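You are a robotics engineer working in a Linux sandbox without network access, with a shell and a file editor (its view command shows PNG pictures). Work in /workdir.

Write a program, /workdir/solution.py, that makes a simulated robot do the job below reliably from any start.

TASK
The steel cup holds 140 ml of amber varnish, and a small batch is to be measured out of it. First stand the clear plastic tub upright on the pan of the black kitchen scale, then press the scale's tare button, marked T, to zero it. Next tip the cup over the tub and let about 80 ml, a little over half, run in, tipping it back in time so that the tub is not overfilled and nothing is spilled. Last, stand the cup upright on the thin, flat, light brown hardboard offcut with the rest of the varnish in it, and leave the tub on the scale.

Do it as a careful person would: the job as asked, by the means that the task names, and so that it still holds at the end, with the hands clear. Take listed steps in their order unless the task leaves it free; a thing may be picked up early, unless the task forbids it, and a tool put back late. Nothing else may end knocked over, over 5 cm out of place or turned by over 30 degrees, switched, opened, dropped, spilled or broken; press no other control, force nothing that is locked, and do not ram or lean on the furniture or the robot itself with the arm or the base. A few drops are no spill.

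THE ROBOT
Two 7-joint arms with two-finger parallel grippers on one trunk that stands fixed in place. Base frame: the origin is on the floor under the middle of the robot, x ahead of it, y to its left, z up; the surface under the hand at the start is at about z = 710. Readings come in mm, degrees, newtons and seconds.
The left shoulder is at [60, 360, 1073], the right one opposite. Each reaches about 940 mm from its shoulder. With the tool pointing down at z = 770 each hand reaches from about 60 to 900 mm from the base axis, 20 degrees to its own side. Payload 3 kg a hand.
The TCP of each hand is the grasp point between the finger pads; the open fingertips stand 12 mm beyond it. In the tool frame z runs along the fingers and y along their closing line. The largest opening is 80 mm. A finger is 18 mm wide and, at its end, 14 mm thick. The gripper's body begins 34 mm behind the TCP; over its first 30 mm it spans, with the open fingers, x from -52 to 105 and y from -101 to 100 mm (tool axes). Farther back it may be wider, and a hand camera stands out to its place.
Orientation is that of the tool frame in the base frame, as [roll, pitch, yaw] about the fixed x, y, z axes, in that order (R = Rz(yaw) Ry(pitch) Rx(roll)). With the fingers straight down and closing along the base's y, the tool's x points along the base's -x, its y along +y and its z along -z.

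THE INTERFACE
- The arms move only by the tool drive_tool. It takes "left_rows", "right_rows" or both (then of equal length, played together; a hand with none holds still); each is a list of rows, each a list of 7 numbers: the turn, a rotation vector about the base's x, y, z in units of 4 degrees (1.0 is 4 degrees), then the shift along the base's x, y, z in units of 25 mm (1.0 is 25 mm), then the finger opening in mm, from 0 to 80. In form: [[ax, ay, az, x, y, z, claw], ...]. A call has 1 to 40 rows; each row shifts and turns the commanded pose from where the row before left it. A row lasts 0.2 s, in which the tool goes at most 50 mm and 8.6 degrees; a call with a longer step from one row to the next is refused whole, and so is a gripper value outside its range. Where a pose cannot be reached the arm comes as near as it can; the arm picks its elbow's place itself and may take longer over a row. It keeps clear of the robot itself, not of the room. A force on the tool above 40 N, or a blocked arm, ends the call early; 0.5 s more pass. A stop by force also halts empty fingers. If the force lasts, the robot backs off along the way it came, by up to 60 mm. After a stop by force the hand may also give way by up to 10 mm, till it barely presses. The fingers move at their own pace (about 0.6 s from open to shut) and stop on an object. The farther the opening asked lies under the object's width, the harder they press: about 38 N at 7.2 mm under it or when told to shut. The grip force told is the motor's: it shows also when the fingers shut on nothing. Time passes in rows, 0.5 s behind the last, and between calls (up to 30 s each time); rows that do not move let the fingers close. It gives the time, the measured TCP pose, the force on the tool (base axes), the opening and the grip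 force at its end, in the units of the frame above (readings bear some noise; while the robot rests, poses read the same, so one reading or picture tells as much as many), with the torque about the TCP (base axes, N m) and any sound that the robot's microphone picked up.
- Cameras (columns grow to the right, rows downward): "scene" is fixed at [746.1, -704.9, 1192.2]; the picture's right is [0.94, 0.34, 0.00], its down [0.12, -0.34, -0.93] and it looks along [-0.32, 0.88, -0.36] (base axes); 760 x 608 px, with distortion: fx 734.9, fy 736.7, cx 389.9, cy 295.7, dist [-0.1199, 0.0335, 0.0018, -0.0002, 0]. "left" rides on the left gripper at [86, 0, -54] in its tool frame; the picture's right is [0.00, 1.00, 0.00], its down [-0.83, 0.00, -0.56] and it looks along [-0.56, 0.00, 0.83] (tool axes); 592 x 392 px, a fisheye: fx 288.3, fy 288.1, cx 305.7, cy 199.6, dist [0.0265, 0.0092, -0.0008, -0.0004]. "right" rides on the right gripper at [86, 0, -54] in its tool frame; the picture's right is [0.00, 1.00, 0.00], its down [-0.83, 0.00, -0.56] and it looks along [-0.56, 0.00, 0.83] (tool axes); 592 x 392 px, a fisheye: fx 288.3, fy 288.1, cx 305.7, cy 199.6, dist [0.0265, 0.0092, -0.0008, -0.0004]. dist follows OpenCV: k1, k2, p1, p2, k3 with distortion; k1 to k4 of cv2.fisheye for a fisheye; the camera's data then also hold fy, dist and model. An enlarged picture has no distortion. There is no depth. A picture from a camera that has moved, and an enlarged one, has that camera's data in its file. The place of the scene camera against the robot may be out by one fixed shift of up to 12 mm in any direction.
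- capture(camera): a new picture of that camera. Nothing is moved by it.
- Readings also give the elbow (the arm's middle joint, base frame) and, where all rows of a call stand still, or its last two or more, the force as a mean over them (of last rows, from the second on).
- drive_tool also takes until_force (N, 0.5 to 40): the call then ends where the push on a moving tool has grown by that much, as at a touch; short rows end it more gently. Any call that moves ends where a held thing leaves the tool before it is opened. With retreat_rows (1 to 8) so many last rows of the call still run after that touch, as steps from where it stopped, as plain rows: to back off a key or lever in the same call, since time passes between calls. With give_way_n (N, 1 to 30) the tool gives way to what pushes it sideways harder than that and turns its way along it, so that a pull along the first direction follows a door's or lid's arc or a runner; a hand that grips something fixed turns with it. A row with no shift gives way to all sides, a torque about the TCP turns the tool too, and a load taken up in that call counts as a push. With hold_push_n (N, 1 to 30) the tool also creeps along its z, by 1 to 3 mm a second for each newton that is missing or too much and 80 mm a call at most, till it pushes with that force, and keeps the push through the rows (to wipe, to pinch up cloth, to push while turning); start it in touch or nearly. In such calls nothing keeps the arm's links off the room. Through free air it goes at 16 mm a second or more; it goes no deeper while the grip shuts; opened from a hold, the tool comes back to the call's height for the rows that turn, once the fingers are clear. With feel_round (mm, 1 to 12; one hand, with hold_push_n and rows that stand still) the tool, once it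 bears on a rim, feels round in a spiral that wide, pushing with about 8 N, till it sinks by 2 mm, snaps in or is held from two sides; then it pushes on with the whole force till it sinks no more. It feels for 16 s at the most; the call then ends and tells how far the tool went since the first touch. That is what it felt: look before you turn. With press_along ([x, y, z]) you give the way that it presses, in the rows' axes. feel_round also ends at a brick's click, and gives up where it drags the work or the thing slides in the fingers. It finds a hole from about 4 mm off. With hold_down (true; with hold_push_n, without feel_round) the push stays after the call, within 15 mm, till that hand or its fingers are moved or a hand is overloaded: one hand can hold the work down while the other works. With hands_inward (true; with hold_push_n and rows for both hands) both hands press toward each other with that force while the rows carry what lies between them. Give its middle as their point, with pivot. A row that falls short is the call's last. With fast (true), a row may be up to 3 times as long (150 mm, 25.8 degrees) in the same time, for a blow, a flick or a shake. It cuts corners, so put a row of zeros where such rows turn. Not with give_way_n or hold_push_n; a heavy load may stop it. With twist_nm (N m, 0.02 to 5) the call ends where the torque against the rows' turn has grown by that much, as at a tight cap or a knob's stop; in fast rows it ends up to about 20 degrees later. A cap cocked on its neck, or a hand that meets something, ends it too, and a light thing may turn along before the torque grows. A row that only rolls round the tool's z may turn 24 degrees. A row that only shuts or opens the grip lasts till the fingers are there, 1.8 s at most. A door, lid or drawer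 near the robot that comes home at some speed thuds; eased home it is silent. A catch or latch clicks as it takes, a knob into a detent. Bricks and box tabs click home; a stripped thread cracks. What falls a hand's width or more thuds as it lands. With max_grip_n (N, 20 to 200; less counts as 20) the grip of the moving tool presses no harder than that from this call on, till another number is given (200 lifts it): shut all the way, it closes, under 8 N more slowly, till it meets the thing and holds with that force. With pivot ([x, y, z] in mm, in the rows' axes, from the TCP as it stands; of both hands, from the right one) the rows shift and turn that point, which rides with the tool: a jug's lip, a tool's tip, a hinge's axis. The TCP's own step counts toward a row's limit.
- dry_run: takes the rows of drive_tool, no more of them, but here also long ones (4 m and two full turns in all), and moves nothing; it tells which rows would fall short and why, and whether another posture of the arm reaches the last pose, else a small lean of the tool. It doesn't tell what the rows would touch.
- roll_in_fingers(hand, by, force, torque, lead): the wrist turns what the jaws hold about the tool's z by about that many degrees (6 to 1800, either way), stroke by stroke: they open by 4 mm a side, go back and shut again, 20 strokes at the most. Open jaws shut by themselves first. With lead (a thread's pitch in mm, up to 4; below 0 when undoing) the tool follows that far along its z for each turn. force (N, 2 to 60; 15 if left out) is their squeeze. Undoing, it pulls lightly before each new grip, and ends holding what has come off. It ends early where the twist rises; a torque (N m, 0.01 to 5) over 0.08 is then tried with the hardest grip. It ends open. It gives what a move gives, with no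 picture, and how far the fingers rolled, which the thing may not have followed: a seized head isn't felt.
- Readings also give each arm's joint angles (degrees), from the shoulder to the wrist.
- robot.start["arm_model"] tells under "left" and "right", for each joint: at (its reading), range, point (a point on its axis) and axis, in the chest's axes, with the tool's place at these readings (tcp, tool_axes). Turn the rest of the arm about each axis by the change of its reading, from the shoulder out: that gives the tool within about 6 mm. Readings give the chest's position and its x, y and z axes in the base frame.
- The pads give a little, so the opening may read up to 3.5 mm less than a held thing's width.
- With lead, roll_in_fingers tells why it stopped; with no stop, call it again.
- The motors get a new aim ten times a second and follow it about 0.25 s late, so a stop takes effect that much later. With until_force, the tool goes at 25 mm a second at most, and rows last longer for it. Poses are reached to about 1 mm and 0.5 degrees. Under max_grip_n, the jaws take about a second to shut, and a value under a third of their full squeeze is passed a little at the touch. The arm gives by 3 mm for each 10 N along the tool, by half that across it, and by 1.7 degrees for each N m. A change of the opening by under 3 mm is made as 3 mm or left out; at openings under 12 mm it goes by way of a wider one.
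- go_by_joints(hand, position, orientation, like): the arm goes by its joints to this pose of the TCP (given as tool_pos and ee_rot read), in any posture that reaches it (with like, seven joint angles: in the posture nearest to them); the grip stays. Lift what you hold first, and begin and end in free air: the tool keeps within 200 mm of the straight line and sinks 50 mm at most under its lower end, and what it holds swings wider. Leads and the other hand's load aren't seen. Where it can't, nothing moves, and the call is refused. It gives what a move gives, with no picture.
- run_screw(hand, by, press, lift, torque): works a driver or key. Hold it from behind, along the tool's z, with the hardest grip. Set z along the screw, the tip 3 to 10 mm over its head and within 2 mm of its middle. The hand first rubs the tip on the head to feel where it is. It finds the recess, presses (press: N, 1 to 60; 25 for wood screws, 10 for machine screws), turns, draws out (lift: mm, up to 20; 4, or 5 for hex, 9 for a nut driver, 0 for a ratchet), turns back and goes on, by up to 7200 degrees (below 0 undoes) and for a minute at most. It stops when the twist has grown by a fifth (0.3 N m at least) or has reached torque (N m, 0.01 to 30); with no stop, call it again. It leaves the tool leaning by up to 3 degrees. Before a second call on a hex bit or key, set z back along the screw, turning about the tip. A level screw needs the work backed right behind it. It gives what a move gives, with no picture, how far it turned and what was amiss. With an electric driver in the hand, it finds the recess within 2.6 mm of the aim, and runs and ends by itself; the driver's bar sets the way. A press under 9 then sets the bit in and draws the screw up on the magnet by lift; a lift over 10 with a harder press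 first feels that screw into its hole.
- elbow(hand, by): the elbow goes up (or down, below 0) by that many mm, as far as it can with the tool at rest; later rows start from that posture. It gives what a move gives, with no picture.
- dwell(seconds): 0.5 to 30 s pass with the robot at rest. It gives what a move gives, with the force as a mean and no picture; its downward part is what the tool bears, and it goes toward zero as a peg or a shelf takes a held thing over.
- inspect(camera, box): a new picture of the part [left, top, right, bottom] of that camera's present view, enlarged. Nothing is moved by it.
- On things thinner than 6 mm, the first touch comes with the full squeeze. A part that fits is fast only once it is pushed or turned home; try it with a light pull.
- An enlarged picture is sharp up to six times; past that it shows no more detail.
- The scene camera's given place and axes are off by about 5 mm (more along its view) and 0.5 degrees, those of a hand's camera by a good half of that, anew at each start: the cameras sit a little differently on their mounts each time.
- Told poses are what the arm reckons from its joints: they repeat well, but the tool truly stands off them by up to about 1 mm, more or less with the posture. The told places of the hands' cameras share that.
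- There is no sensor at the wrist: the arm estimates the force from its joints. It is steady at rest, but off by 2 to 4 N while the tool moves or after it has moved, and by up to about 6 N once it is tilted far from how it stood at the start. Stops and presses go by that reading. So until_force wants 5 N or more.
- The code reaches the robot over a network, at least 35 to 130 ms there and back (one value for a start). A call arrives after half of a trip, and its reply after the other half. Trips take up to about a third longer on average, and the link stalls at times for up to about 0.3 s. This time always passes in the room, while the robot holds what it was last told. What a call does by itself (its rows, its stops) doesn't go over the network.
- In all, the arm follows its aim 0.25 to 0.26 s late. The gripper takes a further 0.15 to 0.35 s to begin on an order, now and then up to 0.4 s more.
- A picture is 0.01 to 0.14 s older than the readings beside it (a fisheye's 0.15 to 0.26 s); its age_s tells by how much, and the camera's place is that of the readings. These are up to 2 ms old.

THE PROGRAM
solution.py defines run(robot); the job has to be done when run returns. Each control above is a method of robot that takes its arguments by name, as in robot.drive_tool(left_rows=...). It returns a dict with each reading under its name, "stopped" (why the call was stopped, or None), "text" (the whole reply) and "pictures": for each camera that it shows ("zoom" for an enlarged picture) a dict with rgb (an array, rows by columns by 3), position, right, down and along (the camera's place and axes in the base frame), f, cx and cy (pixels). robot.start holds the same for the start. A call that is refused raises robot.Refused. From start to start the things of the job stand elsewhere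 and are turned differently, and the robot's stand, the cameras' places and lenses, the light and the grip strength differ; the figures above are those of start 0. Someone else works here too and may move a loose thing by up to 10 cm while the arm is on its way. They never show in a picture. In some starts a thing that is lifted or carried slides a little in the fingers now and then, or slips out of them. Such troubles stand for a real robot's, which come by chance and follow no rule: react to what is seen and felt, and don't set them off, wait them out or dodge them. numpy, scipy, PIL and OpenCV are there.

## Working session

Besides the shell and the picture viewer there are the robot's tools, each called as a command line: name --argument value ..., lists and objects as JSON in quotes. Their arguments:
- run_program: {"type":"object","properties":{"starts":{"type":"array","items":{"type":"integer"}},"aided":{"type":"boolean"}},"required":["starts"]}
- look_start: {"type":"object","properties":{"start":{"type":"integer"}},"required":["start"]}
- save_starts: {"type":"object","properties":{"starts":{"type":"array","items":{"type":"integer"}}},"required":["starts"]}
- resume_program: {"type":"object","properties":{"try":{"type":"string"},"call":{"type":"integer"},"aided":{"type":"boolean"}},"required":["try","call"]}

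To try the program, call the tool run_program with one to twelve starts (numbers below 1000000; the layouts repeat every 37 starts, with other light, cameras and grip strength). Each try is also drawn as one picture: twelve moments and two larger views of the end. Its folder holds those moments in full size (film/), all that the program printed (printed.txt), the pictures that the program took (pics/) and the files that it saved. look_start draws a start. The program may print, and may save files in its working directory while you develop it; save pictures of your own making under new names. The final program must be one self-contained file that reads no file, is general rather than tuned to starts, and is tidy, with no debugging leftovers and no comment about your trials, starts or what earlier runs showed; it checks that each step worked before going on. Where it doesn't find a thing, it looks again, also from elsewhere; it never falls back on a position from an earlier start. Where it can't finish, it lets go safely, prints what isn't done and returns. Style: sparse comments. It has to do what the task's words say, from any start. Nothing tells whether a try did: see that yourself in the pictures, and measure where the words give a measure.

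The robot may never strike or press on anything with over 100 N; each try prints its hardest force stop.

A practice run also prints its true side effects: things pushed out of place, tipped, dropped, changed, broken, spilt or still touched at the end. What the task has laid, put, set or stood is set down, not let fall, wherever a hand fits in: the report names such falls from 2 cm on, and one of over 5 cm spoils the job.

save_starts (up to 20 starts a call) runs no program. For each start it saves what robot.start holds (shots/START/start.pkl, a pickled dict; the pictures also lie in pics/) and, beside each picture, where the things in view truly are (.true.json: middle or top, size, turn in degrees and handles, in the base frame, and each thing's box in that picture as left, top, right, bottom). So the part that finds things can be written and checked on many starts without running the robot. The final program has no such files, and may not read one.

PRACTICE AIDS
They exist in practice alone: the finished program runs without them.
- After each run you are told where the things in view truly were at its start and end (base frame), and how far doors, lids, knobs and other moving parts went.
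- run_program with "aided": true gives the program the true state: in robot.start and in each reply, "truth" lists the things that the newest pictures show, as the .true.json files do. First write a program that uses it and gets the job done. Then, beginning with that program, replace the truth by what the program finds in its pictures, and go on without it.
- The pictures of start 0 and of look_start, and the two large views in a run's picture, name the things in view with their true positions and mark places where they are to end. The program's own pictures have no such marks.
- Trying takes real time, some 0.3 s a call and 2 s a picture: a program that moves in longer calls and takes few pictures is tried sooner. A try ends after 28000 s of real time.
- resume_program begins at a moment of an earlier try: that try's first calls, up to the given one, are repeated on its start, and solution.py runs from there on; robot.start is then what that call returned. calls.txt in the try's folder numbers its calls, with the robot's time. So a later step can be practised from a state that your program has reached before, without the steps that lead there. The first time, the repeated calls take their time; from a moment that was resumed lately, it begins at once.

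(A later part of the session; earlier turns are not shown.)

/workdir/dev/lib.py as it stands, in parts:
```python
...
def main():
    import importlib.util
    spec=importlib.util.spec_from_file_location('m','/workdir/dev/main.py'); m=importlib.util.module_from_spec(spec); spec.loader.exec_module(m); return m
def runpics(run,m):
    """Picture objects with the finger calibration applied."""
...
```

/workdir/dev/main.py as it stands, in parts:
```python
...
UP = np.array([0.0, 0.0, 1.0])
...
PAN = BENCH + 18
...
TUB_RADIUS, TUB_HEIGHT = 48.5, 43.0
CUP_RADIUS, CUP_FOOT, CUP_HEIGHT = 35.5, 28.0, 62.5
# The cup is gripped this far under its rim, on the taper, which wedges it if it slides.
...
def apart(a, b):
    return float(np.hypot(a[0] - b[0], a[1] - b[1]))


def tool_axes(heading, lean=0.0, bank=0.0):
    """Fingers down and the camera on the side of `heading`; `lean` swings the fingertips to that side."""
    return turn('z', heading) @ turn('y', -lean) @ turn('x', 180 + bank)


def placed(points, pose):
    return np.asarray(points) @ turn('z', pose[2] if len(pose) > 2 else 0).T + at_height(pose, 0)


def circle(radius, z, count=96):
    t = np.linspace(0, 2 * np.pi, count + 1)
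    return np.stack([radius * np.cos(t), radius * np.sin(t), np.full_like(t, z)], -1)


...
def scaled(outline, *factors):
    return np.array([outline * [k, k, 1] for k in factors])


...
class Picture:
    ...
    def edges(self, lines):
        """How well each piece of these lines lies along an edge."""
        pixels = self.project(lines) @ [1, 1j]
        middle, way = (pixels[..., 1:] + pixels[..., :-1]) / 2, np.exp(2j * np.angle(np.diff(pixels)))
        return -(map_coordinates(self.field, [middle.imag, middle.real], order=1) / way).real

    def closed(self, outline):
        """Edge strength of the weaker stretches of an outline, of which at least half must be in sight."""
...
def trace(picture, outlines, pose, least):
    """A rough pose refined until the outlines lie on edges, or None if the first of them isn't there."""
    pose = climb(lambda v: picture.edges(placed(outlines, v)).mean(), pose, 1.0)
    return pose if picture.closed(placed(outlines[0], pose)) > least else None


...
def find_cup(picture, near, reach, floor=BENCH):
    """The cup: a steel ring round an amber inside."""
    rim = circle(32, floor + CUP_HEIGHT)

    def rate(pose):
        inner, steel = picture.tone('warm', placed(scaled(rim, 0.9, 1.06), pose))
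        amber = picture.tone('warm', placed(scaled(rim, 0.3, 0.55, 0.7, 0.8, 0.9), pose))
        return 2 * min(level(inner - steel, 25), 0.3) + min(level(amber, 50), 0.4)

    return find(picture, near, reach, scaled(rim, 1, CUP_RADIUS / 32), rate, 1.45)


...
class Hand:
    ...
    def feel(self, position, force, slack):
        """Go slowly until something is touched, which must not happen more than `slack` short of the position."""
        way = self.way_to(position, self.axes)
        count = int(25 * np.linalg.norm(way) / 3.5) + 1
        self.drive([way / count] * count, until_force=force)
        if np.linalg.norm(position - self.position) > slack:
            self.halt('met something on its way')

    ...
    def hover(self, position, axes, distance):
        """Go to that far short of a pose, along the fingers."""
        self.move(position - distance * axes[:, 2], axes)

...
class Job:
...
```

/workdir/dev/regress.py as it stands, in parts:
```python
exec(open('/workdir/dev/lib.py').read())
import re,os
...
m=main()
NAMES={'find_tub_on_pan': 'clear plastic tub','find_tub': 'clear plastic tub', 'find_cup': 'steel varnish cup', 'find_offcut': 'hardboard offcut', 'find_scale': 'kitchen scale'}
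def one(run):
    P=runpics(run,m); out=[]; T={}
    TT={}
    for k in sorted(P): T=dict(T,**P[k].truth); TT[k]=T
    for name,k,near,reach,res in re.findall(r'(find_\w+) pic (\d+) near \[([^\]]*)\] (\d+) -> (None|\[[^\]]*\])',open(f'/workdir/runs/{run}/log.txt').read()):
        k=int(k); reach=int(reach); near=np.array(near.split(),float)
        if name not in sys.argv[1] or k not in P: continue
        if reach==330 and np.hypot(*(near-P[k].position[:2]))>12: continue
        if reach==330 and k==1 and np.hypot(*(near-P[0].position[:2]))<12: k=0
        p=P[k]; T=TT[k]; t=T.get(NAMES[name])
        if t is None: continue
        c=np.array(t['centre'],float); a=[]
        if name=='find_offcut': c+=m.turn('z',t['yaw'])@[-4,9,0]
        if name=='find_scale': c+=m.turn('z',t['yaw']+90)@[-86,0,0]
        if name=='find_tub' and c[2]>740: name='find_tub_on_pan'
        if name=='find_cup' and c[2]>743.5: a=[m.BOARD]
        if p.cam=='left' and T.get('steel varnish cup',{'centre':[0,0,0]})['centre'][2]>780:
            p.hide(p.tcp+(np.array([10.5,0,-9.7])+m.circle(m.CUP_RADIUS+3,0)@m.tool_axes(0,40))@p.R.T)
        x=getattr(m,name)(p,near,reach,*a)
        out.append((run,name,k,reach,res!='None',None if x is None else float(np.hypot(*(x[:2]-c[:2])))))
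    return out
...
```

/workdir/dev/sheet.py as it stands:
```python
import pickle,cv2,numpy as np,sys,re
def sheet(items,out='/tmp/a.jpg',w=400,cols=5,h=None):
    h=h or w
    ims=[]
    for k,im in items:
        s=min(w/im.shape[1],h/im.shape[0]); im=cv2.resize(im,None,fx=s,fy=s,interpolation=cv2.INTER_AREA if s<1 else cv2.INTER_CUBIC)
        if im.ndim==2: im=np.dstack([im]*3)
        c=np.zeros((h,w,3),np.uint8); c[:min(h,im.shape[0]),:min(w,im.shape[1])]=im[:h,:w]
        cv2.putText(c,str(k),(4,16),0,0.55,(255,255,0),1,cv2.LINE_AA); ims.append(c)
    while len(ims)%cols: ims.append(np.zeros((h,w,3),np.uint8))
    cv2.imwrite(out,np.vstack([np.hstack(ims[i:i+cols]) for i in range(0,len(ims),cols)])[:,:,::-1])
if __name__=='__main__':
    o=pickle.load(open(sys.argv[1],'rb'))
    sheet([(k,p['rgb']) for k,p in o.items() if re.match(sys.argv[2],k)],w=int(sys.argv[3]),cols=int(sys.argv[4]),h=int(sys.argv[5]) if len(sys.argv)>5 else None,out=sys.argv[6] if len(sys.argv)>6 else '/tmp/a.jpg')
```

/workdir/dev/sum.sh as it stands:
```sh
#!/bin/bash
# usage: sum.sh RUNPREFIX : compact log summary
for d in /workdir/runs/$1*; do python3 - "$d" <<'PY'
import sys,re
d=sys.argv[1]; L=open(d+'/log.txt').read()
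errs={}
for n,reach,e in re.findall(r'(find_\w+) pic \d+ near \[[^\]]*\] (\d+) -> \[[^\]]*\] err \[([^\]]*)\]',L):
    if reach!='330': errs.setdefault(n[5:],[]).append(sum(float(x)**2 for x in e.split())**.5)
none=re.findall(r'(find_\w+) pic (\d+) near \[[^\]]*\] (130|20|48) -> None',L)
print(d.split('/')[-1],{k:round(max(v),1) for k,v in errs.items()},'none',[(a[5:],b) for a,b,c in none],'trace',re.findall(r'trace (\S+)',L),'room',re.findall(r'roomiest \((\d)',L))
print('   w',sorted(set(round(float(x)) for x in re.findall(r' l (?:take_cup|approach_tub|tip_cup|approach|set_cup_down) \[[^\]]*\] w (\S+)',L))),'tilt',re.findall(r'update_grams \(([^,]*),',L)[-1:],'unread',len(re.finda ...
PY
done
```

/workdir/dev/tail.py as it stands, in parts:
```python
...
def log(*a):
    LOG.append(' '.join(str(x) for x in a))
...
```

View /tmp/a.jpg

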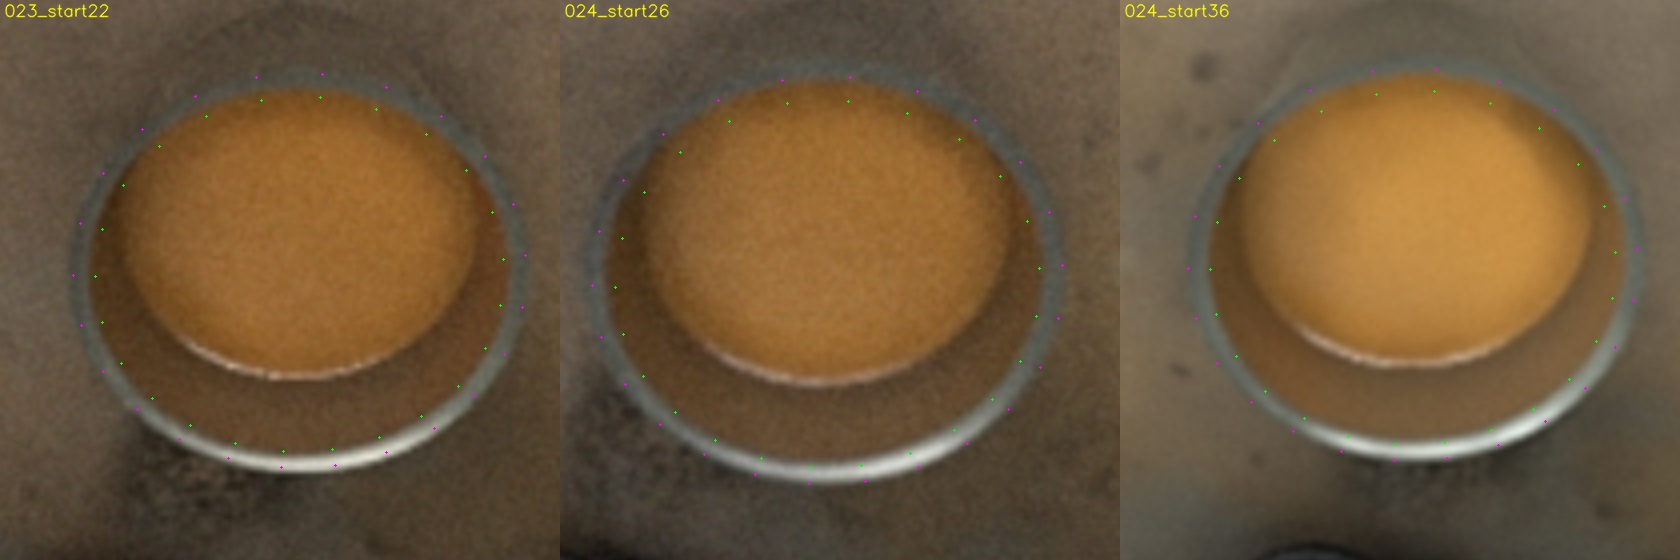

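```bash
cd /workdir; cat > /tmp/d.py <<'E'
exec(open('/workdir/dev/lib.py').read())
import re
m=main(); V=[]
for d in sorted(glob.glob('/workdir/runs/02[2-4]*')):
    run=d.split('/')[-1]; L=open(d+'/log.txt').read(); P=runpics(run,m); last=max(P)
    for k,reach,res in re.findall(r'find_cup pic (\d+) near \[[^\]]*\] (130|20|330) -> \[([^\]]*)\]',L):
        k=int(k)
        if reach=='330': continue
        V.append(('end' if k==last else reach,P[k],np.array(P[k].truth['steel varnish cup']['centre'][:2],float)))
for ri,ro,dz in ((32,35.5,0),(32.5,35.5,0),(32.5,36,0),(33,36,0),(33,36.5,0),(33.5,36.5,0),(32.5,35.5,1.5),(33,35.5,1.5),(33,36,1.5),(32.5,35.5,2.5)):
    R={}
    for kind,p,t in V:
        z=(m.BOARD if kind=='end' else m.BENCH)+m.CUP_HEIGHT+dz
        out=np.array([m.circle(ri,z),m.circle(ro,z)])
        q=m.trace(p,out,t,-9); R.setdefault(kind,[]).append((p.closed(m.placed(out[0],q)),p.edges(m.placed(out,q)).mean(),m.apart(q,t)))
    print(ri,ro,dz,{k:np.round([np.min(np.array(v)[:,0]),np.mean(np.array(v)[:,1]),np.mean(np.array(v)[:,2]),np.max(np.array(v)[:,2])],2) for k,v in R.items()})
print([t for t in V[0][1].truth.values() if 'cup' in t['name']])
E
python3 /tmp/d.py; cat dev/regress.py
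```

```text
32 35.5 0 {'130': array([0.58, 1.24, 1.58, 3.66]), '20': array([0.1 , 0.72, 1.16, 1.74]), 'end': array([1.  , 1.57, 1.42, 2.5 ])}
32.5 35.5 0 {'130': array([1.  , 1.29, 1.36, 3.1 ]), '20': array([1.  , 0.82, 1.06, 1.92]), 'end': array([1.  , 1.54, 1.43, 2.56])}
32.5 36 0 {'130': array([1.  , 1.41, 1.14, 2.35]), '20': array([1.  , 0.87, 1.03, 1.71]), 'end': array([1.  , 1.56, 1.42, 2.52])}
33 36 0 {'130': array([1.  , 1.4 , 1.15, 2.36]), '20': array([1.  , 0.88, 1.02, 1.77]), 'end': array([1.  , 1.46, 1.37, 2.53])}
33 36.5 0 {'130': array([1.  , 1.43, 1.15, 2.46]), '20': array([1.  , 0.9 , 1.13, 1.98]), 'end': array([1.  , 1.44, 1.42, 2.54])}
33.5 36.5 0 {'130': array([0.91, 1.35, 1.17, 2.45]), '20': array([1.  , 0.87, 1.24, 2.03]), 'end': array([0.99, 1.3 , 1.51, 2.54])}
32.5 35.5 1.5 {'130': array([1.  , 1.39, 1.34, 2.17]), '20': array([0.1 , 0.79, 1.51, 3.05]), 'end': array([1.  , 1.52, 1.35, 2.39])}
33 35.5 1.5 {'130': array([0.77, 1.29, 1.04, 2.18]), '20': array([1.  , 0.83, 1.34, 2.38]), 'end': array([0.99, 1.39, 1.21, 2.34])}
33 36 1.5 {'130': array([0.92, 1.38, 1.23, 2.19]), '20': array([1.  , 0.87, 1.17, 2.17]), 'end': array([1.  , 1.4 , 1.35, 2.28])}
32.5 35.5 2.5 {'130': array([1.  , 1.41, 1.7 , 2.58]), '20': array([0.13, 0.81, 1.61, 3.21]), 'end': array([1.  , 1.5 , 1.29, 2.24])}
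[{'name': 'steel varnish cup', 'centre': [484.0, -49.0, 742.0], 'size': [72.0, 70.0, 63.0], 'yaw': 172.0, 'tilt': 0, 'foot_top_z': [710.0, 773.0]}]
exec(open('/workdir/dev/lib.py').read())
import re,os
from multiprocessing import Pool
m=main()
NAMES={'find_tub_on_pan': 'clear plastic tub','find_tub': 'clear plastic tub', 'find_cup': 'steel varnish cup', 'find_offcut': 'hardboard offcut', 'find_scale': 'kitchen scale'}
def one(run):
    P=runpics(run,m); out=[]; T={}
    TT={}
    for k in sorted(P): T=dict(T,**P[k].truth); TT[k]=T
    for name,k,near,reach,res in re.findall(r'(find_\w+) pic (\d+) near \[([^\]]*)\] (\d+) -> (None|\[[^\]]*\])',open(f'/workdir/runs/{run}/log.txt').read()):
        k=int(k); reach=int(reach); near=np.array(near.split(),float)
        if name not in sys.argv[1] or k not in P: continue
        if reach==330 and np.hypot(*(near-P[k].position[:2]))>12: continue
        if reach==330 and k==1 and np.hypot(*(near-P[0].position[:2]))<12: k=0
        p=P[k]; T=TT[k]; t=T.get(NAMES[name])
        if t is None: continue
        c=np.array(t['centre'],float); a=[]
        if name=='find_offcut': c+=m.turn('z',t['yaw'])@[-4,9,0]
        if name=='find_scale': c+=m.turn('z',t['yaw']+90)@[-86,0,0]
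        if name=='find_tub' and c[2]>740: name='find_tub_on_pan'
        if name=='find_cup' and c[2]>743.5: a=[m.BOARD]
        if p.cam=='left' and T.get('steel varnish cup',{'centre':[0,0,0]})['centre'][2]>780:
            p.hide(p.tcp+(np.array([10.5,0,-9.7])+m.circle(m.CUP_RADIUS+3,0)@m.tool_axes(0,40))@p.R.T)
        x=getattr(m,name)(p,near,reach,*a)
        out.append((run,name,k,reach,res!='None',None if x is None else float(np.hypot(*(x[:2]-c[:2])))))
    return out
if __name__=='__main__':
    runs=[os.path.basename(d) for g in sys.argv[2:] for d in sorted(glob.glob(f'/workdir/runs/{g}*')) if os.path.exists(d+'/out.pkl')]
    with Pool(2) as pool: R=sum(pool.map(one,runs),[])
    for n in NAMES:
        e=[r[5] for r in R if r[1]==n and r[5] is not None]
        if e: print(n,len(e),'median %.1f max %.1f'%(np.median(e),max(e)))
    for r in R:
        if r[5] is None or r[5]>6 or not r[4]: print(r)
```

```bash
cd /workdir; python3 - <<'E'
p='/workdir/dev/main.py'; s=open(p).read()
def rep(a,b):
    global s
    assert s.count(a)==1,(a,s.count(a)); s=s.replace(a,b)
rep("CUP_RADIUS, CUP_FOOT, CUP_HEIGHT = 35.5, 28.0, 62.5","CUP_RADIUS, CUP_BORE, CUP_FOOT, CUP_HEIGHT = 36.0, 32.6, 28.0, 62.5")
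rep("rim = circle(32, floor + CUP_HEIGHT)","rim = circle(CUP_BORE, floor + CUP_HEIGHT)")
rep("scaled(rim, 0.9, 1.06)","scaled(rim, 0.9, 1.05)")
rep("scaled(rim, 1, CUP_RADIUS / 32)","scaled(rim, 1, CUP_RADIUS / CUP_BORE)")
open(p,'w').write(s)
E
python3 dev/regress.py find_cup 014 015 016 02
```

```text
find_cup 100 median 1.3 max 2.6
('015_start22', 'find_cup', 15, 130, False, None)
('015_start22', 'find_cup', 16, 330, False, None)
('015_start22', 'find_cup', 17, 330, False, None)
('015_start22', 'find_cup', 18, 330, False, None)
('015_start22', 'find_cup', 19, 330, False, None)
('015_start22', 'find_cup', 20, 330, False, None)
('015_start32', 'find_cup', 15, 130, False, None)
```

```bash
cd /workdir; ls runs/017_start24; grep -rIl " ml" runs --include=* 2>/dev/null | grep -v "solution\|\.py" | head; grep -rIh -i "spil" runs 2>/dev/null | grep -v "^ *#" | cut -c1-300 | sort | uniq -c | head
```

```text
calls.txt
film
film.png
glyphs.pkl
log.txt
out.pkl
pics
printed.txt
solution.py
runs/023_start14/printed.txt
runs/024_start35/printed.txt
runs/014_start5/printed.txt
runs/016_start16/printed.txt
runs/016_start34/printed.txt
runs/024_start26/printed.txt
runs/015_start31/printed.txt
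runs/016_start32/printed.txt
runs/024_start20/printed.txt
runs/014_start9/printed.txt
```

```bash
cd /workdir; cat dev/main.py dev/tail.py > solution.py; python3 -c "import ast;ast.parse(open('solution.py').read())"
```

```text
(no output)
```

run_program --starts '[42,44,46,47,50,68,71,70]' --aided true

```text
start 42: the program ran to its end; ended at 229 s after 182 calls; force stops 0; side effects: none; picture: runs/025_start42/film.png
truly, at the start (base frame, mm): clear plastic tub middle [575.0, -144.0, 732.0], turned -113.0 degrees; kitchen scale pan top [768.0, 70.0, 728.0], turned -90.0 degrees; kitchen scale tare button middle [664.0, 15.0, 729.0], slid to -0.0 (shut 0.0, open 2.0); steel varnish cup middle [574.0, -12.0, 742.0], turned 138.0 degrees; hardboard offcut middle [364.0, 287.0, 712.0], turned -18.0 degrees; soldering station switch middle [793.0, -312.0, 744.0], turned to -22.0 degrees (shut -22.0, open 22.0); vice jaw middle [582.0, 350.0, 780.0], slid to 0.0 (shut 0.0, open 80.0); soldering iron middle [777.0, -155.0, 752.0], turned 180.0 degrees; cotton rag middle [623.0, -433.0, 715.0], its own corners [[708.0, -333.0, 711.0], [531.0, -339.0, 714.0], [532.0, -531.0, 713.0], [714.0, -530.0, 712.0]], 87% lying open; soldering iron rest middle [790.0, -155.0, 737.0], turned 180.0 degrees; soldering station middle [870.0, -280.0, 752.0], turned 180.0 degrees; reel of solder middle [735.0, -65.0, 725.0], turned 180.0 degrees; vice screw bar middle [582.0, 425.0, 756.0], turned to 0.0 degrees (shut 0.0, open 200.0); red test prod middle [705.0, -510.0, 718.0], turned 180.0 degrees; kitchen scale middle [750.0, 70.0, 719.0], turned -90.0 degrees
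truly, at the end (base frame, mm): clear plastic tub middle [767.0, 67.0, 750.0], turned -128.0 degrees; kitchen scale pan top [768.0, 70.0, 728.0], turned -90.0 degrees; kitchen scale tare button middle [664.0, 15.0, 729.0], slid to -0.0 (shut 0.0, open 2.0); steel varnish cup middle [359.0, 294.0, 745.0], turned 138.0 degrees; hardboard offcut middle [364.0, 287.0, 712.0], turned -18.0 degrees; vice jaw middle [582.0, 350.0, 780.0], slid to 0.0 (shut 0.0, open 80.0); vice screw bar middle [582.0, 425.0, 756.0], turned to 0.0 degrees (shut 0.0, open 200.0); cotton rag middle [623.0, -433.0, 715.0], its own corners [[708.0, -333.0, 711.0], [531.0, -339.0, 714.0], [532.0, -531.0, 713.0], [714.0, -530.0, 712.0]], 87% lying open; lab oven heat dial middle [622.0, 740.0, 972.0], turned to -0.0 degrees (shut 0.0, open 270.0); red test prod middle [705.0, -510.0, 718.0], turned 180.0 degrees
truly, parts that move: kitchen scale tare button slides from 0 (shut) to 2 (open) mm: -0 at the start, -0 to 1.5 on the way, -0 at the end; soldering station switch turns from -22 (shut) to 22 (open) degrees: -22 at the start, -22 to -22 on the way, -22 at the end; vice jaw slides from 0 (shut) to 80 (open) mm: 0 at the start, 0 to 0 on the way, 0 at the end; vice screw bar turns from 0 (shut) to 200 (open) degrees: 0 at the start, 0 to 0 on the way, 0 at the end; lab oven heat dial turns from 0 (shut) to 270 (open) degrees: -0 at the start, -0 to -0 on the way, -0 at the end
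Done: the tub holds 93 g, about 72 ml.

start 44: the program ran to its end; ended at 255 s after 195 calls; force stops 0; side effects: none; picture: runs/025_start44/film.png
truly, at the start (base frame, mm): clear plastic tub middle [552.0, -186.0, 732.0], turned -77.0 degrees; kitchen scale pan top [718.0, 70.0, 728.0], turned -90.0 degrees; kitchen scale tare button middle [614.0, 15.0, 729.0], slid to -0.0 (shut 0.0, open 2.0); steel varnish cup middle [464.0, -36.0, 742.0], turned -46.0 degrees; hardboard offcut middle [324.0, 274.0, 712.0], turned -157.0 degrees; vice jaw middle [532.0, 350.0, 780.0], slid to 0.0 (shut 0.0, open 80.0); soldering station switch middle [743.0, -312.0, 744.0], turned to -22.0 degrees (shut -22.0, open 22.0); soldering iron middle [727.0, -155.0, 752.0], turned 180.0 degrees; cotton rag middle [573.0, -433.0, 715.0], its own corners [[658.0, -333.0, 711.0], [481.0, -339.0, 714.0], [482.0, -531.0, 713.0], [664.0, -529.0, 712.0]], 87% lying open; soldering iron rest middle [740.0, -155.0, 737.0], turned 180.0 degrees; vice screw bar middle [532.0, 425.0, 756.0], turned to 0.0 degrees (shut 0.0, open 200.0); soldering station middle [820.0, -280.0, 752.0], turned 180.0 degrees; reel of solder middle [685.0, -65.0, 725.0], turned 180.0 degrees; red test prod middle [655.0, -510.0, 718.0], turned 180.0 degrees; kitchen scale middle [700.0, 70.0, 719.0], turned -90.0 degrees
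truly, at the end (base frame, mm): clear plastic tub middle [715.0, 68.0, 750.0], turned -91.0 degrees; kitchen scale pan top [718.0, 70.0, 728.0], turned -90.0 degrees; kitchen scale tare button middle [614.0, 15.0, 729.0], slid to -0.0 (shut 0.0, open 2.0); steel varnish cup middle [331.0, 266.0, 745.0], turned -42.0 degrees; hardboard offcut middle [324.0, 274.0, 712.0], turned -157.0 degrees; vice jaw middle [532.0, 350.0, 780.0], slid to 0.0 (shut 0.0, open 80.0); vice screw bar middle [532.0, 425.0, 756.0], turned to 0.0 degrees (shut 0.0, open 200.0); cotton rag middle [573.0, -433.0, 715.0], its own corners [[658.0, -333.0, 711.0], [481.0, -339.0, 714.0], [482.0, -531.0, 713.0], [664.0, -529.0, 712.0]], 87% lying open; lab oven heat dial middle [572.0, 740.0, 972.0], turned to -0.0 degrees (shut 0.0, open 270.0); red test prod middle [655.0, -510.0, 718.0], turned 180.0 degrees; wire brush middle [548.0, -739.0, 724.0], turned -94.0 degrees
truly, parts that move: kitchen scale tare button slides from 0 (shut) to 2 (open) mm: -0 at the start, -0 to 1.4 on the way, -0 at the end; vice jaw slides from 0 (shut) to 80 (open) mm: 0 at the start, 0 to 0 on the way, 0 at the end; soldering station switch turns from -22 (shut) to 22 (open) degrees: -22 at the start, -22 to -22 on the way, -22 at the end; vice screw bar turns from 0 (shut) to 200 (open) degrees: 0 at the start, 0 to 0 on the way, 0 at the end; lab oven heat dial turns from 0 (shut) to 270 (open) degrees: -0 at the start, -0 to -0 on the way, -0 at the end
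MISSED: the cup keeps sliding in the fingers
Done: the tub holds 92 g, about 71 ml.

start 46: the program ran to its end; ended at 227 s after 175 calls; force stops 0; side effects: none; picture: runs/025_start46/film.png
truly, at the start (base frame, mm): clear plastic tub middle [500.0, -200.0, 732.0], turned -18.0 degrees; kitchen scale pan top [768.0, 70.0, 728.0], turned -90.0 degrees; kitchen scale tare button middle [664.0, 15.0, 729.0], slid to -0.0 (shut 0.0, open 2.0); steel varnish cup middle [583.0, -11.0, 742.0], turned 0.0 degrees; hardboard offcut middle [379.0, 293.0, 712.0], turned 171.0 degrees; vice jaw middle [582.0, 350.0, 780.0], slid to 0.0 (shut 0.0, open 80.0); vice screw bar middle [582.0, 425.0, 756.0], turned to 0.0 degrees (shut 0.0, open 200.0); reel of solder middle [735.0, -65.0, 725.0], turned -180.0 degrees; soldering iron middle [777.0, -155.0, 752.0], turned 180.0 degrees
truly, at the end (base frame, mm): clear plastic tub middle [767.0, 68.0, 750.0], turned -33.0 degrees; kitchen scale pan top [768.0, 70.0, 728.0], turned -90.0 degrees; kitchen scale tare button middle [664.0, 15.0, 729.0], slid to -0.0 (shut 0.0, open 2.0); steel varnish cup middle [385.0, 285.0, 745.0], turned 0.0 degrees; hardboard offcut middle [379.0, 293.0, 712.0], turned 171.0 degrees; vice jaw middle [582.0, 350.0, 780.0], slid to 0.0 (shut 0.0, open 80.0); vice screw bar middle [582.0, 425.0, 756.0], turned to 0.0 degrees (shut 0.0, open 200.0); cotton rag middle [623.0, -433.0, 715.0], its own corners [[708.0, -333.0, 711.0], [531.0, -339.0, 714.0], [532.0, -531.0, 713.0], [715.0, -529.0, 712.0]], 87% lying open; lab oven heat dial middle [622.0, 740.0, 972.0], turned to -0.0 degrees (shut 0.0, open 270.0); red test prod middle [705.0, -510.0, 718.0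], turned 180.0 degrees
truly, parts that move: kitchen scale tare button slides from 0 (shut) to 2 (open) mm: -0 at the start, -0 to 1.3 on the way, -0 at the end; vice jaw slides from 0 (shut) to 80 (open) mm: 0 at the start, 0 to 0 on the way, 0 at the end; vice screw bar turns from 0 (shut) to 200 (open) degrees: 0 at the start, 0 to 0 on the way, 0 at the end; soldering station switch turns from -22 (shut) to 22 (open) degrees: -22 at the start, -22 to -22 on the way, -22 at the end; lab oven heat dial turns from 0 (shut) to 270 (open) degrees: -0 at the start, -0 to -0 on the way, -0 at the end
Done: the tub holds 92 g, about 71 ml.

start 47: the program ran to its end; ended at 234 s after 186 calls; force stops 0; side effects: none; picture: runs/025_start47/film.png
truly, at the start (base frame, mm): clear plastic tub middle [461.0, -138.0, 732.0], turned 130.0 degrees; kitchen scale pan top [718.0, 120.0, 728.0], turned -90.0 degrees; kitchen scale tare button middle [614.0, 65.0, 729.0], slid to -0.0 (shut 0.0, open 2.0); steel varnish cup middle [533.0, 17.0, 742.0], turned -12.0 degrees; hardboard offcut middle [319.0, 297.0, 712.0], turned 58.0 degrees; vice jaw middle [532.0, 400.0, 780.0], slid to 0.0 (shut 0.0, open 80.0); soldering iron middle [727.0, -105.0, 752.0], turned 180.0 degrees; soldering station switch middle [743.0, -262.0, 744.0], turned to -22.0 degrees (shut -22.0, open 22.0); soldering iron rest middle [740.0, -105.0, 737.0], turned 180.0 degrees; soldering station middle [820.0, -230.0, 752.0], turned 180.0 degrees; reel of solder middle [685.0, -15.0, 725.0], turned 180.0 degrees; vice screw bar middle [532.0, 475.0, 756.0], turned to 0.0 degrees (shut 0.0, open 200.0); cotton rag middle [573.0, -383.0, 715.0], its own corners [[658.0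, -283.0, 711.0], [481.0, -289.0, 714.0], [482.0, -481.0, 713.0], [664.0, -479.0, 712.0]], 87% lying open; soldering station plug middle [1038.0, -230.0, 910.0], turned -90.0 degrees; kitchen scale middle [700.0, 120.0, 719.0], turned -90.0 degrees; red test prod middle [655.0, -460.0, 718.0], turned 180.0 degrees
truly, at the end (base frame, mm): clear plastic tub middle [717.0, 117.0, 750.0], turned 113.0 degrees; kitchen scale pan top [718.0, 120.0, 728.0], turned -90.0 degrees; kitchen scale tare button middle [614.0, 65.0, 729.0], slid to -0.0 (shut 0.0, open 2.0); steel varnish cup middle [309.0, 295.0, 745.0], turned -16.0 degrees; hardboard offcut middle [319.0, 297.0, 712.0], turned 58.0 degrees; vice jaw middle [532.0, 400.0, 780.0], slid to 0.0 (shut 0.0, open 80.0); vice screw bar middle [532.0, 475.0, 756.0], turned to 0.0 degrees (shut 0.0, open 200.0); cotton rag middle [573.0, -383.0, 715.0], its own corners [[658.0, -283.0, 711.0], [481.0, -289.0, 714.0], [482.0, -481.0, 713.0], [664.0, -479.0, 712.0]], 87% lying open; red test prod middle [655.0, -460.0, 718.0], turned 180.0 degrees; wire brush middle [548.0, -689.0, 724.0], turned -94.0 degrees; growler switch middle [668.0, -696.0, 744.0], turned to -22.0 degrees (shut -22.0, open 22.0)
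truly, parts that move: kitchen scale tare button slides from 0 (shut) to 2 (open) mm: -0 at the start, -0 to 1.6 on the way, -0 at the end; vice jaw slides from 0 (shut) to 80 (open) mm: 0 at the start, 0 to 0 on the way, 0 at the end; soldering station switch turns from -22 (shut) to 22 (open) degrees: -22 at the start, -22 to -22 on the way, -22 at the end; vice screw bar turns from 0 (shut) to 200 (open) degrees: 0 at the start, 0 to 0 on the way, 0 at the end; growler switch turns from -22 (shut) to 22 (open) degrees: -22 at the start, -22 to -22 on the way, -22 at the end
Done: the tub holds 92 g, about 71 ml.

start 50: the program ran to its end; ended at 305 s after 236 calls; force stops 0; side effects: none; picture: runs/025_start50/film.png
truly, at the start (base frame, mm): clear plastic tub middle [468.0, -205.0, 732.0], turned 178.0 degrees; kitchen scale pan top [718.0, 120.0, 728.0], turned -90.0 degrees; kitchen scale tare button middle [614.0, 65.0, 729.0], slid to -0.0 (shut 0.0, open 2.0); steel varnish cup middle [519.0, 77.0, 742.0], turned -180.0 degrees; hardboard offcut middle [381.0, 254.0, 712.0], turned -179.0 degrees; soldering station switch middle [743.0, -262.0, 744.0], turned to -22.0 degrees (shut -22.0, open 22.0); vice jaw middle [532.0, 400.0, 780.0], slid to 0.0 (shut 0.0, open 80.0); cotton rag middle [573.0, -383.0, 715.0], its own corners [[658.0, -283.0, 711.0], [481.0, -289.0, 714.0], [482.0, -481.0, 713.0], [664.0, -479.0, 712.0]], 87% lying open; soldering station middle [820.0, -230.0, 752.0], turned 180.0 degrees; soldering iron middle [727.0, -105.0, 752.0], turned 180.0 degrees; red test prod middle [655.0, -460.0, 718.0], turned 180.0 degrees; soldering iron rest middle [740.0, -105.0, 737.0], turned 180.0 degrees;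 vice screw bar middle [532.0, 475.0, 756.0], turned to 0.0 degrees (shut 0.0, open 200.0); kitchen scale middle [700.0, 120.0, 719.0], turned -90.0 degrees; reel of solder middle [685.0, -15.0, 725.0], turned 180.0 degrees; soldering station plug middle [1038.0, -230.0, 910.0], turned -90.0 degrees
truly, at the end (base frame, mm): clear plastic tub middle [718.0, 120.0, 750.0], turned -121.0 degrees; kitchen scale pan top [718.0, 120.0, 728.0], turned -90.0 degrees; kitchen scale tare button middle [614.0, 65.0, 729.0], slid to -0.0 (shut 0.0, open 2.0); steel varnish cup middle [385.0, 247.0, 745.0], turned -171.0 degrees; hardboard offcut middle [381.0, 254.0, 712.0], turned -179.0 degrees; vice jaw middle [532.0, 400.0, 780.0], slid to 0.0 (shut 0.0, open 80.0); vice screw bar middle [532.0, 475.0, 756.0], turned to 0.0 degrees (shut 0.0, open 200.0); cotton rag middle [573.0, -383.0, 715.0], its own corners [[658.0, -283.0, 711.0], [481.0, -289.0, 714.0], [482.0, -481.0, 713.0], [664.0, -479.0, 712.0]], 87% lying open; lab oven heat dial middle [572.0, 790.0, 972.0], turned to -0.0 degrees (shut 0.0, open 270.0); red test prod middle [655.0, -460.0, 718.0], turned 180.0 degrees; wire brush middle [548.0, -689.0, 724.0], turned -94.0 degrees; growler switch middle [668.0, -696.0, 744.0], turned to -22.0 degrees (shut -22.0, open 22.0)
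truly, parts that move: kitchen scale tare button slides from 0 (shut) to 2 (open) mm: -0 at the start, -0 to 1.4 on the way, -0 at the end; soldering station switch turns from -22 (shut) to 22 (open) degrees: -22 at the start, -22 to -22 on the way, -22 at the end; vice jaw slides from 0 (shut) to 80 (open) mm: 0 at the start, 0 to 0 on the way, 0 at the end; vice screw bar turns from 0 (shut) to 200 (open) degrees: 0 at the start, 0 to 0 on the way, 0 at the end; lab oven heat dial turns from 0 (shut) to 270 (open) degrees: -0 at the start, -0 to -0 on the way, -0 at the end; growler switch turns from -22 (shut) to 22 (open) degrees: -22 at the start, -22 to -22 on the way, -22 at the end
STOP 33.8 [509.1, -119.4, 832.5] stopped in row 8 (right hand): the held thing left the tool; the commanded pose is now the measured 
MISSED: the right hand was stopped or lost its load
MISSED: the cup keeps sliding in the fingers
MISSED: the cup keeps sliding in the fingers
Done: the tub holds 92 g, about 71 ml.

start 68: the program ran to its end; ended at 269 s after 213 calls; force stops 0; side effects: none; picture: runs/025_start68/film.png
truly, at the start (base frame, mm): clear plastic tub middle [523.0, -134.0, 732.0], turned -4.0 degrees; kitchen scale pan top [718.0, 20.0, 728.0], turned -90.0 degrees; kitchen scale tare button middle [614.0, -35.0, 729.0], slid to -0.0 (shut 0.0, open 2.0); steel varnish cup middle [533.0, -25.0, 742.0], turned -74.0 degrees; hardboard offcut middle [365.0, 119.0, 712.0], turned -103.0 degrees; vice jaw middle [532.0, 300.0, 780.0], slid to 0.0 (shut 0.0, open 80.0); vice screw bar middle [532.0, 375.0, 756.0], turned to 0.0 degrees (shut 0.0, open 200.0); soldering iron middle [727.0, -205.0, 752.0], turned 180.0 degrees; soldering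 station switch middle [743.0, -362.0, 744.0], turned to -22.0 degrees (shut -22.0, open 22.0); soldering iron rest middle [740.0, -205.0, 737.0], turned 180.0 degrees; reel of solder middle [685.0, -115.0, 725.0], turned 180.0 degrees; kitchen scale middle [700.0, 20.0, 719.0], turned -90.0 degrees; soldering station middle [820.0, -330.0, 752.0], turned 180.0 degrees; paint brush middle [780.0, 260.0, 718.0], turned -177.0 degrees; cotton rag middle [573.0, -483.0, 715.0], its own corners [[658.0, -383.0, 711.0], [481.0, -389.0, 714.0], [482.0, -581.0, 713.0], [664.0, -579.0, 712.0]], 87% lying open
truly, at the end (base frame, mm): clear plastic tub middle [716.0, 19.0, 750.0], turned -56.0 degrees; kitchen scale pan top [718.0, 20.0, 728.0], turned -90.0 degrees; kitchen scale tare button middle [614.0, -35.0, 729.0], slid to -0.0 (shut 0.0, open 2.0); steel varnish cup middle [373.0, 122.0, 745.0], turned -74.0 degrees; hardboard offcut middle [365.0, 119.0, 712.0], turned -103.0 degrees; vice screw bar middle [532.0, 375.0, 756.0], turned to 0.0 degrees (shut 0.0, open 200.0); vice jaw middle [532.0, 300.0, 780.0], slid to 0.0 (shut 0.0, open 80.0); lab oven heat dial middle [572.0, 690.0, 972.0], turned to -0.0 degrees (shut 0.0, open 270.0); cotton rag middle [573.0, -483.0, 715.0], its own corners [[658.0, -383.0, 711.0], [481.0, -389.0, 714.0], [482.0, -581.0, 713.0], [664.0, -579.0, 712.0]], 87% lying open; red test prod middle [655.0, -560.0, 718.0], turned 180.0 degrees; soldering station switch middle [743.0, -362.0, 744.0], turned to -22.0 degrees (shut -22.0, open 22.0)
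truly, parts that move: kitchen scale tare button slides from 0 (shut) to 2 (open) mm: -0 at the start, -0 to 1.6 on the way, -0 at the end; vice jaw slides from 0 (shut) to 80 (open) mm: 0 at the start, 0 to 0 on the way, 0 at the end; vice screw bar turns from 0 (shut) to 200 (open) degrees: 0 at the start, 0 to 0 on the way, 0 at the end; soldering station switch turns from -22 (shut) to 22 (open) degrees: -22 at the start, -22 to -22 on the way, -22 at the end; lab oven heat dial turns from 0 (shut) to 270 (open) degrees: -0 at the start, -0 to -0 on the way, -0 at the end
MISSED: the scale is not at zero under the tub
Done: the tub holds 92 g, about 71 ml.

start 71: the program ran to its end; ended at 219 s after 173 calls; force stops 0; side effects: none; picture: runs/025_start71/film.png
truly, at the start (base frame, mm): clear plastic tub middle [480.0, -234.0, 732.0], turned -114.0 degrees; kitchen scale pan top [718.0, 70.0, 728.0], turned -90.0 degrees; kitchen scale tare button middle [614.0, 15.0, 729.0], slid to -0.0 (shut 0.0, open 2.0); steel varnish cup middle [512.0, -12.0, 742.0], turned -177.0 degrees; hardboard offcut middle [375.0, 202.0, 712.0], turned -58.0 degrees; vice jaw middle [532.0, 350.0, 780.0], slid to 0.0 (shut 0.0, open 80.0); cotton rag middle [573.0, -433.0, 715.0], its own corners [[658.0, -333.0, 711.0], [481.0, -339.0, 714.0], [482.0, -531.0, 713.0], [664.0, -529.0, 712.0]], 87% lying open; kitchen scale middle [700.0, 70.0, 719.0], turned -90.0 degrees; vice screw bar middle [532.0, 425.0, 756.0], turned to 0.0 degrees (shut 0.0, open 200.0); soldering station switch middle [743.0, -312.0, 744.0], turned to -22.0 degrees (shut -22.0, open 22.0); soldering iron middle [727.0, -155.0, 752.0], turned 180.0 degrees; reel of solder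 middle [685.0, -65.0, 725.0], turned 180.0 degrees; soldering iron rest middle [740.0, -155.0, 737.0], turned 180.0 degrees
truly, at the end (base frame, mm): clear plastic tub middle [715.0, 69.0, 750.0], turned -128.0 degrees; kitchen scale pan top [718.0, 70.0, 728.0], turned -90.0 degrees; kitchen scale tare button middle [614.0, 15.0, 729.0], slid to -0.0 (shut 0.0, open 2.0); steel varnish cup middle [378.0, 210.0, 745.0], turned -177.0 degrees; hardboard offcut middle [375.0, 202.0, 712.0], turned -58.0 degrees; vice jaw middle [532.0, 350.0, 780.0], slid to 0.0 (shut 0.0, open 80.0); vice screw bar middle [532.0, 425.0, 756.0], turned to 0.0 degrees (shut 0.0, open 200.0); cotton rag middle [573.0, -433.0, 715.0], its own corners [[658.0, -333.0, 711.0], [481.0, -339.0, 714.0], [482.0, -531.0, 713.0], [664.0, -529.0, 712.0]], 87% lying open; red test prod middle [655.0, -510.0, 718.0], turned 180.0 degrees; wire brush middle [548.0, -739.0, 724.0], turned -94.0 degrees
truly, parts that move: kitchen scale tare button slides from 0 (shut) to 2 (open) mm: -0 at the start, -0 to 1.4 on the way, -0 at the end; vice jaw slides from 0 (shut) to 80 (open) mm: 0 at the start, 0 to 0 on the way, 0 at the end; vice screw bar turns from 0 (shut) to 200 (open) degrees: 0 at the start, 0 to 0 on the way, 0 at the end; soldering station switch turns from -22 (shut) to 22 (open) degrees: -22 at the start, -22 to -22 on the way, -22 at the end
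Done: the tub holds 92 g, about 71 ml.

start 70: the program ran to its end; ended at 224 s after 181 calls; force stops 0; side effects: none; picture: runs/025_start70/film.png
truly, at the start (base frame, mm): clear plastic tub middle [540.0, -120.0, 732.0], turned 79.0 degrees; kitchen scale pan top [718.0, 70.0, 728.0], turned -90.0 degrees; kitchen scale tare button middle [614.0, 15.0, 729.0], slid to -0.0 (shut 0.0, open 2.0); steel varnish cup middle [505.0, 24.0, 742.0], turned -149.0 degrees; hardboard offcut middle [331.0, 84.0, 712.0], turned -77.0 degrees; vice jaw middle [532.0, 350.0, 780.0], slid to 0.0 (shut 0.0, open 80.0); vice screw bar middle [532.0, 425.0, 756.0], turned to 0.0 degrees (shut 0.0, open 200.0); cotton rag middle [573.0, -433.0, 715.0], its own corners [[658.0, -333.0, 711.0], [481.0, -339.0, 714.0], [482.0, -531.0, 713.0], [664.0, -529.0, 712.0]], 87% lying open; soldering station switch middle [743.0, -312.0, 744.0], turned to -22.0 degrees (shut -22.0, open 22.0); soldering iron middle [727.0, -155.0, 752.0], turned 180.0 degrees; reel of solder middle [685.0, -65.0, 725.0], turned 180.0 degrees; kitchen scale middle [700.0, 70.0, 719.0], turned -90.0 degrees; soldering iron rest middle [740.0, -155.0, 737.0], turned 180.0 degrees
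truly, at the end (base frame, mm): clear plastic tub middle [718.0, 69.0, 750.0], turned 61.0 degrees; kitchen scale pan top [718.0, 70.0, 728.0], turned -90.0 degrees; kitchen scale tare button middle [614.0, 15.0, 729.0], slid to -0.0 (shut 0.0, open 2.0); steel varnish cup middle [337.0, 89.0, 745.0], turned -147.0 degrees; hardboard offcut middle [331.0, 84.0, 712.0], turned -77.0 degrees; vice jaw middle [532.0, 350.0, 780.0], slid to 0.0 (shut 0.0, open 80.0); vice screw bar middle [532.0, 425.0, 756.0], turned to 0.0 degrees (shut 0.0, open 200.0); cotton rag middle [573.0, -433.0, 715.0], its own corners [[658.0, -333.0, 711.0], [481.0, -339.0, 714.0], [482.0, -531.0, 713.0], [664.0, -529.0, 712.0]], 87% lying open; lab oven heat dial middle [572.0, 740.0, 972.0], turned to -0.0 degrees (shut 0.0, open 270.0); red test prod middle [655.0, -510.0, 718.0], turned 180.0 degrees; wire brush middle [548.0, -739.0, 724.0], turned -94.0 degrees
truly, parts that move: kitchen scale tare button slides from 0 (shut) to 2 (open) mm: -0 at the start, -0 to 1.6 on the way, -0 at the end; vice jaw slides from 0 (shut) to 80 (open) mm: 0 at the start, 0 to 0 on the way, 0 at the end; vice screw bar turns from 0 (shut) to 200 (open) degrees: 0 at the start, 0 to 0 on the way, 0 at the end; soldering station switch turns from -22 (shut) to 22 (open) degrees: -22 at the start, -22 to -22 on the way, -22 at the end; lab oven heat dial turns from 0 (shut) to 270 (open) degrees: -0 at the start, -0 to -0 on the way, -0 at the end
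Done: the tub holds 93 g, about 72 ml.
```

```bash
cd /workdir; bash dev/sum.sh 025
```

```text
025_start42 {'scale': 2.6, 'tub': 0.5, 'tub_on_pan': 0.9, 'cup': 1.5, 'offcut': 4.7} none [] trace ['-0.04', '0.67', '0.78', '0.91', '0.84', '0.49', '0.34'] room ['0', '0', '6', '0', '0', '0', '0']
   w [63, 64, 80] tilt ['64.6'] unread 0 []
025_start44 {'scale': 1.9, 'tub': 2.2, 'tub_on_pan': 2.5, 'cup': 2.2, 'offcut': 1.1} none [] trace ['0.02', '0.73', '0.73', '0.93', '0.91', '0.56', '0.4'] room ['0', '0', '0', '0', '0', '0', '0', '0', '0']
   w [63, 69, 80] tilt ['64.3'] unread 0 ['MISSED the cup keeps sliding in the fingers']
025_start46 {'scale': 2.5, 'tub': 1.7, 'tub_on_pan': 1.9, 'cup': 1.4, 'offcut': 3.0} none [] trace ['-0.01', '0.67', '0.83', '0.82', '0.84', '0.38', '0.26'] room ['0', '0', '4', '0', '0', '0', '0']
   w [64, 65, 80] tilt ['64.0'] unread 0 []
025_start47 {'scale': 4.0, 'tub': 1.2, 'tub_on_pan': 4.5, 'cup': 1.3, 'offcut': 2.7} none [] trace ['-0.01', '0.75', '0.65', '0.68', '0.65', '0.36', '0.39'] room ['0', '0', '0', '0', '0', '0', '0']
   w [63, 64, 80] tilt ['64.8'] unread 0 []
025_start50 {'scale': 1.8, 'tub': 2.8, 'tub_on_pan': 2.5, 'cup': 2.3, 'offcut': 2.9} none [] trace ['-0.02', '0.71', '0.0', '0.68', '0.79', '0.83', '0.68', '0.4', '0.37'] room ['0', '0', '0', '1', '1', '4', '0', '0', '0', '0', '0', '0', '0', '0']
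   w [63, 70, 80] tilt ['64.2'] unread 0 ['MISSED the right hand was stopped or lost its load', 'MISSED the cup keeps sliding in the fingers', 'MISSED the cup keeps sliding in the fingers']
025_start68 {'scale': 1.7, 'tub': 1.3, 'tub_on_pan': 2.1, 'cup': 1.4, 'offcut': 2.3} none [] trace ['0.01', '0.84', '0.9', '0.95', '0.85', '0.87', '0.84', '0.87', '0.96', '0.83', '0.42', '0.27'] room ['0', '0', '2', '2', '2', '2', '0', '0', '0', '0']
   w [65, 80] tilt ['64.3'] unread 0 ['MISSED the scale is not at zero under the tub']
025_start70 {'scale': 3.3, 'tub': 2.2, 'tub_on_pan': 1.0, 'cup': 1.0, 'offcut': 1.1} none [] trace ['0.01', '0.48', '0.84', '0.85', '0.81', '0.42', '0.15'] room ['0', '0', '4', '0', '0', '0', '0']
   w [64, 80] tilt ['64.8'] unread 0 []
025_start71 {'scale': 2.9, 'tub': 2.6, 'tub_on_pan': 4.8, 'cup': 1.1, 'offcut': 2.7} none [] trace ['-0.0', '0.72', '0.81', '0.72', '0.88', '0.46', '0.29'] room ['0', '0', '6', '0', '0', '0', '0']
   w [64, 80] tilt ['64.3'] unread 0 []
```

```bash
cd /workdir; grep -B16 -m1 "MISSED" runs/025_start68/log.txt | cut -c1-150; sed -n 36,52p runs/025_start68/calls.txt | cut -c1-200; grep -B4 -A14 -m1 "MISSED" runs/025_start50/log.txt | cut -c1-150
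```

```text
trace 0.9 0.2
find_tub_on_pan pic 6 near [717.5  19.4] 80 -> [713.6  17.5] err [-1.4  0.5]
  47.6 r approach [649.0, -5.1, 896.7] w 33.6 F [0.4, 1.8, 0.6] q [24 38  8 89 -2 57 32] 
find_scale pic 7 near [613.5  19.7] 130 -> [613.8  19.7   0. ] err [-0.2 -0.3]
trace 0.95 0.2
find_tub_on_pan pic 7 near [717.8  19.7] 80 -> [713.8  17.6] err [-1.2  0.6]
roomiest (2, 200)
  51.8 r tare [614.3, -35.6, 823.0] w 0.6 F [0.8, 0.4, 0.8] q [ 22  36   9 106  -9  39  16] 
  52.9 r tare [613.1, -34.7, 756.9] w 0.6 F [0.9, 0.2, 0.8] q [ 23  44   7 104 -10  33  17] 
  55.1 r feel [614.1, -35.7, 741.1] w 0.6 F [0.3, 0.5, 3.1] q [ 23  46   7 103 -10  32  17] stopped in row 7 (right hand): the force on the tool chang
  56.4 r tare [613.3, -35.5, 822.1] w 0.6 F [-0.3, 0.7, 0.1] q [ 22  36   9 106  -8  38  16] 
  59.9 r rise [613.7, -35.9, 854.6] w 79.7 F [1.1, 0.4, -0.2] q [ 21  33  10 107  -7  41  15] 
  61.3 r approach [648.9, -4.7, 896.7] w 79.7 F [-0.3, 0.4, 0.9] q [25 38  7 89 -2 58 32] 
find_scale pic 8 near [613.8  19.7] 130 -> [613.5  19.6  -0. ] err [-0.5 -0.4]
trace 0.85 0.2
find_tub_on_pan pic 8 near [717.5  19.6] 80 -> [668.5  44.3] err [-0.5  0.3]
MISSED the scale is not at zero under the tub
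36 52.9 s drive_tool
37 55.1 s drive_tool
38 56.4 s drive_tool
39 58.4 s dwell
40 59.9 s drive_tool
41 61.3 s drive_tool
42 62.3 s dwell
43 62.4 s capture
44 64.7 s drive_tool
45 65.7 s dwell
46 65.8 s capture
47 68.4 s drive_tool
48 69.5 s dwell
49 69.5 s capture
50 71.5 s drive_tool
51 72.6 s dwell
52 72.7 s capture
  27.7 r feel [440.5, -237.0, 742.0] w 38.4 F [1.0, -1.6, -0.3] q [  8  26  14 153  29  -5  31] 
  29.5 r grip [441.4, -236.6, 743.7] w 4.8 F [1.7, -1.2, 2.0] q [  7  26  15 154  29  -6  31] 
  31.2 r take_tub [440.1, -237.6, 832.0] w 4.6 F [2.3, -0.2, -3.7] q [ 21   6  -1 159  20  10  41] 
  33.8 r approach [509.1, -119.4, 832.5] w 0.0 F [0.7, -0.6, -1.6] q [ 33  18  -4 140  11  16  64] stopped in row 8 (right hand): the held thing left 
MISSED the right hand was stopped or lost its load
  35.5 r grip [509.0, -119.6, 832.4] w 38.0 F [0.7, -0.8, -1.6] q [ 33  18  -4 140  11  16  64] 
  36.5 r rise [508.8, -120.1, 855.1] w 38.0 F [1.6, -0.7, -0.1] q [ 34  14  -5 140   9  19  65] 
  38.9 r approach [651.3, 96.4, 896.5] w 38.0 F [1.6, -0.7, -1.3] q [34 50  4 68  0 67 37] 
find_scale pic 5 near [615.  120.9] 130 -> [614.9 120.9   0.4] err [0.9 0.9]
trace 0.0 0.2
find_tub_on_pan pic 5 near [718.9 121.6] 80 -> None err None
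roomiest (0, 230)
  45.0 r <lambda> [431.2, -248.6, 856.5] w 38.0 F [2.7, -0.4, -0.1] q [ 22  -1  -4 162  15  14  44] 
find_tub pic 6 near [ 468.5 -203.9] 130 -> [ 500.8 -135.9] err [1.8 2.1]
roomiest (1, 205)
  48.0 r <lambda> [448.1, -161.0, 855.8] w 38.0 F [0.0, -1.4, -0.4] q [ 30   5  -2 154   0  14  92] 
find_tub pic 7 near [ 500.8 -135.9] 130 -> [ 499.8 -136.4] err [0.8 1.6]
roomiest (1, 205)
  50.4 r take_tub [454.1, -157.5, 796.7] w 38.0 F [1.5, -1.6, -0.2] q [ 29  17  -1 151   2   5  91] 
```

```bash
cd /workdir; cat > dev/t_tare.py <<'E'
def dev_run(robot):
    job = Job(robot); hand = job.right
    job.left.state = robot.start; hand.opening = 0
    def where(tag):
        t = {t['name']: t for t in robot.capture(camera='scene')['truth']}.get('clear plastic tub')
        print(tag, hand.position, t and t['centre'])
    button = np.array([613.8, -35.3, PAN + 15]); axes = tool_axes(200)
    where('before')
    for d in 120, 80, 50, 14:
        hand.hover(button, axes, d); where(d)
    hand.feel(button - 8 * UP, 8, 14); where('pressed')
    hand.hover(button, axes, 80); where('up')
E
cat dev/main.py dev/tail.py dev/t_tare.py > solution.py; sed -n 30,36p runs/025_start68/calls.txt
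```

```text
30 45.4 s dwell
31 45.5 s capture
32 47.6 s drive_tool
33 48.7 s dwell
34 48.8 s capture
35 51.8 s drive_tool
36 52.9 s drive_tool
```

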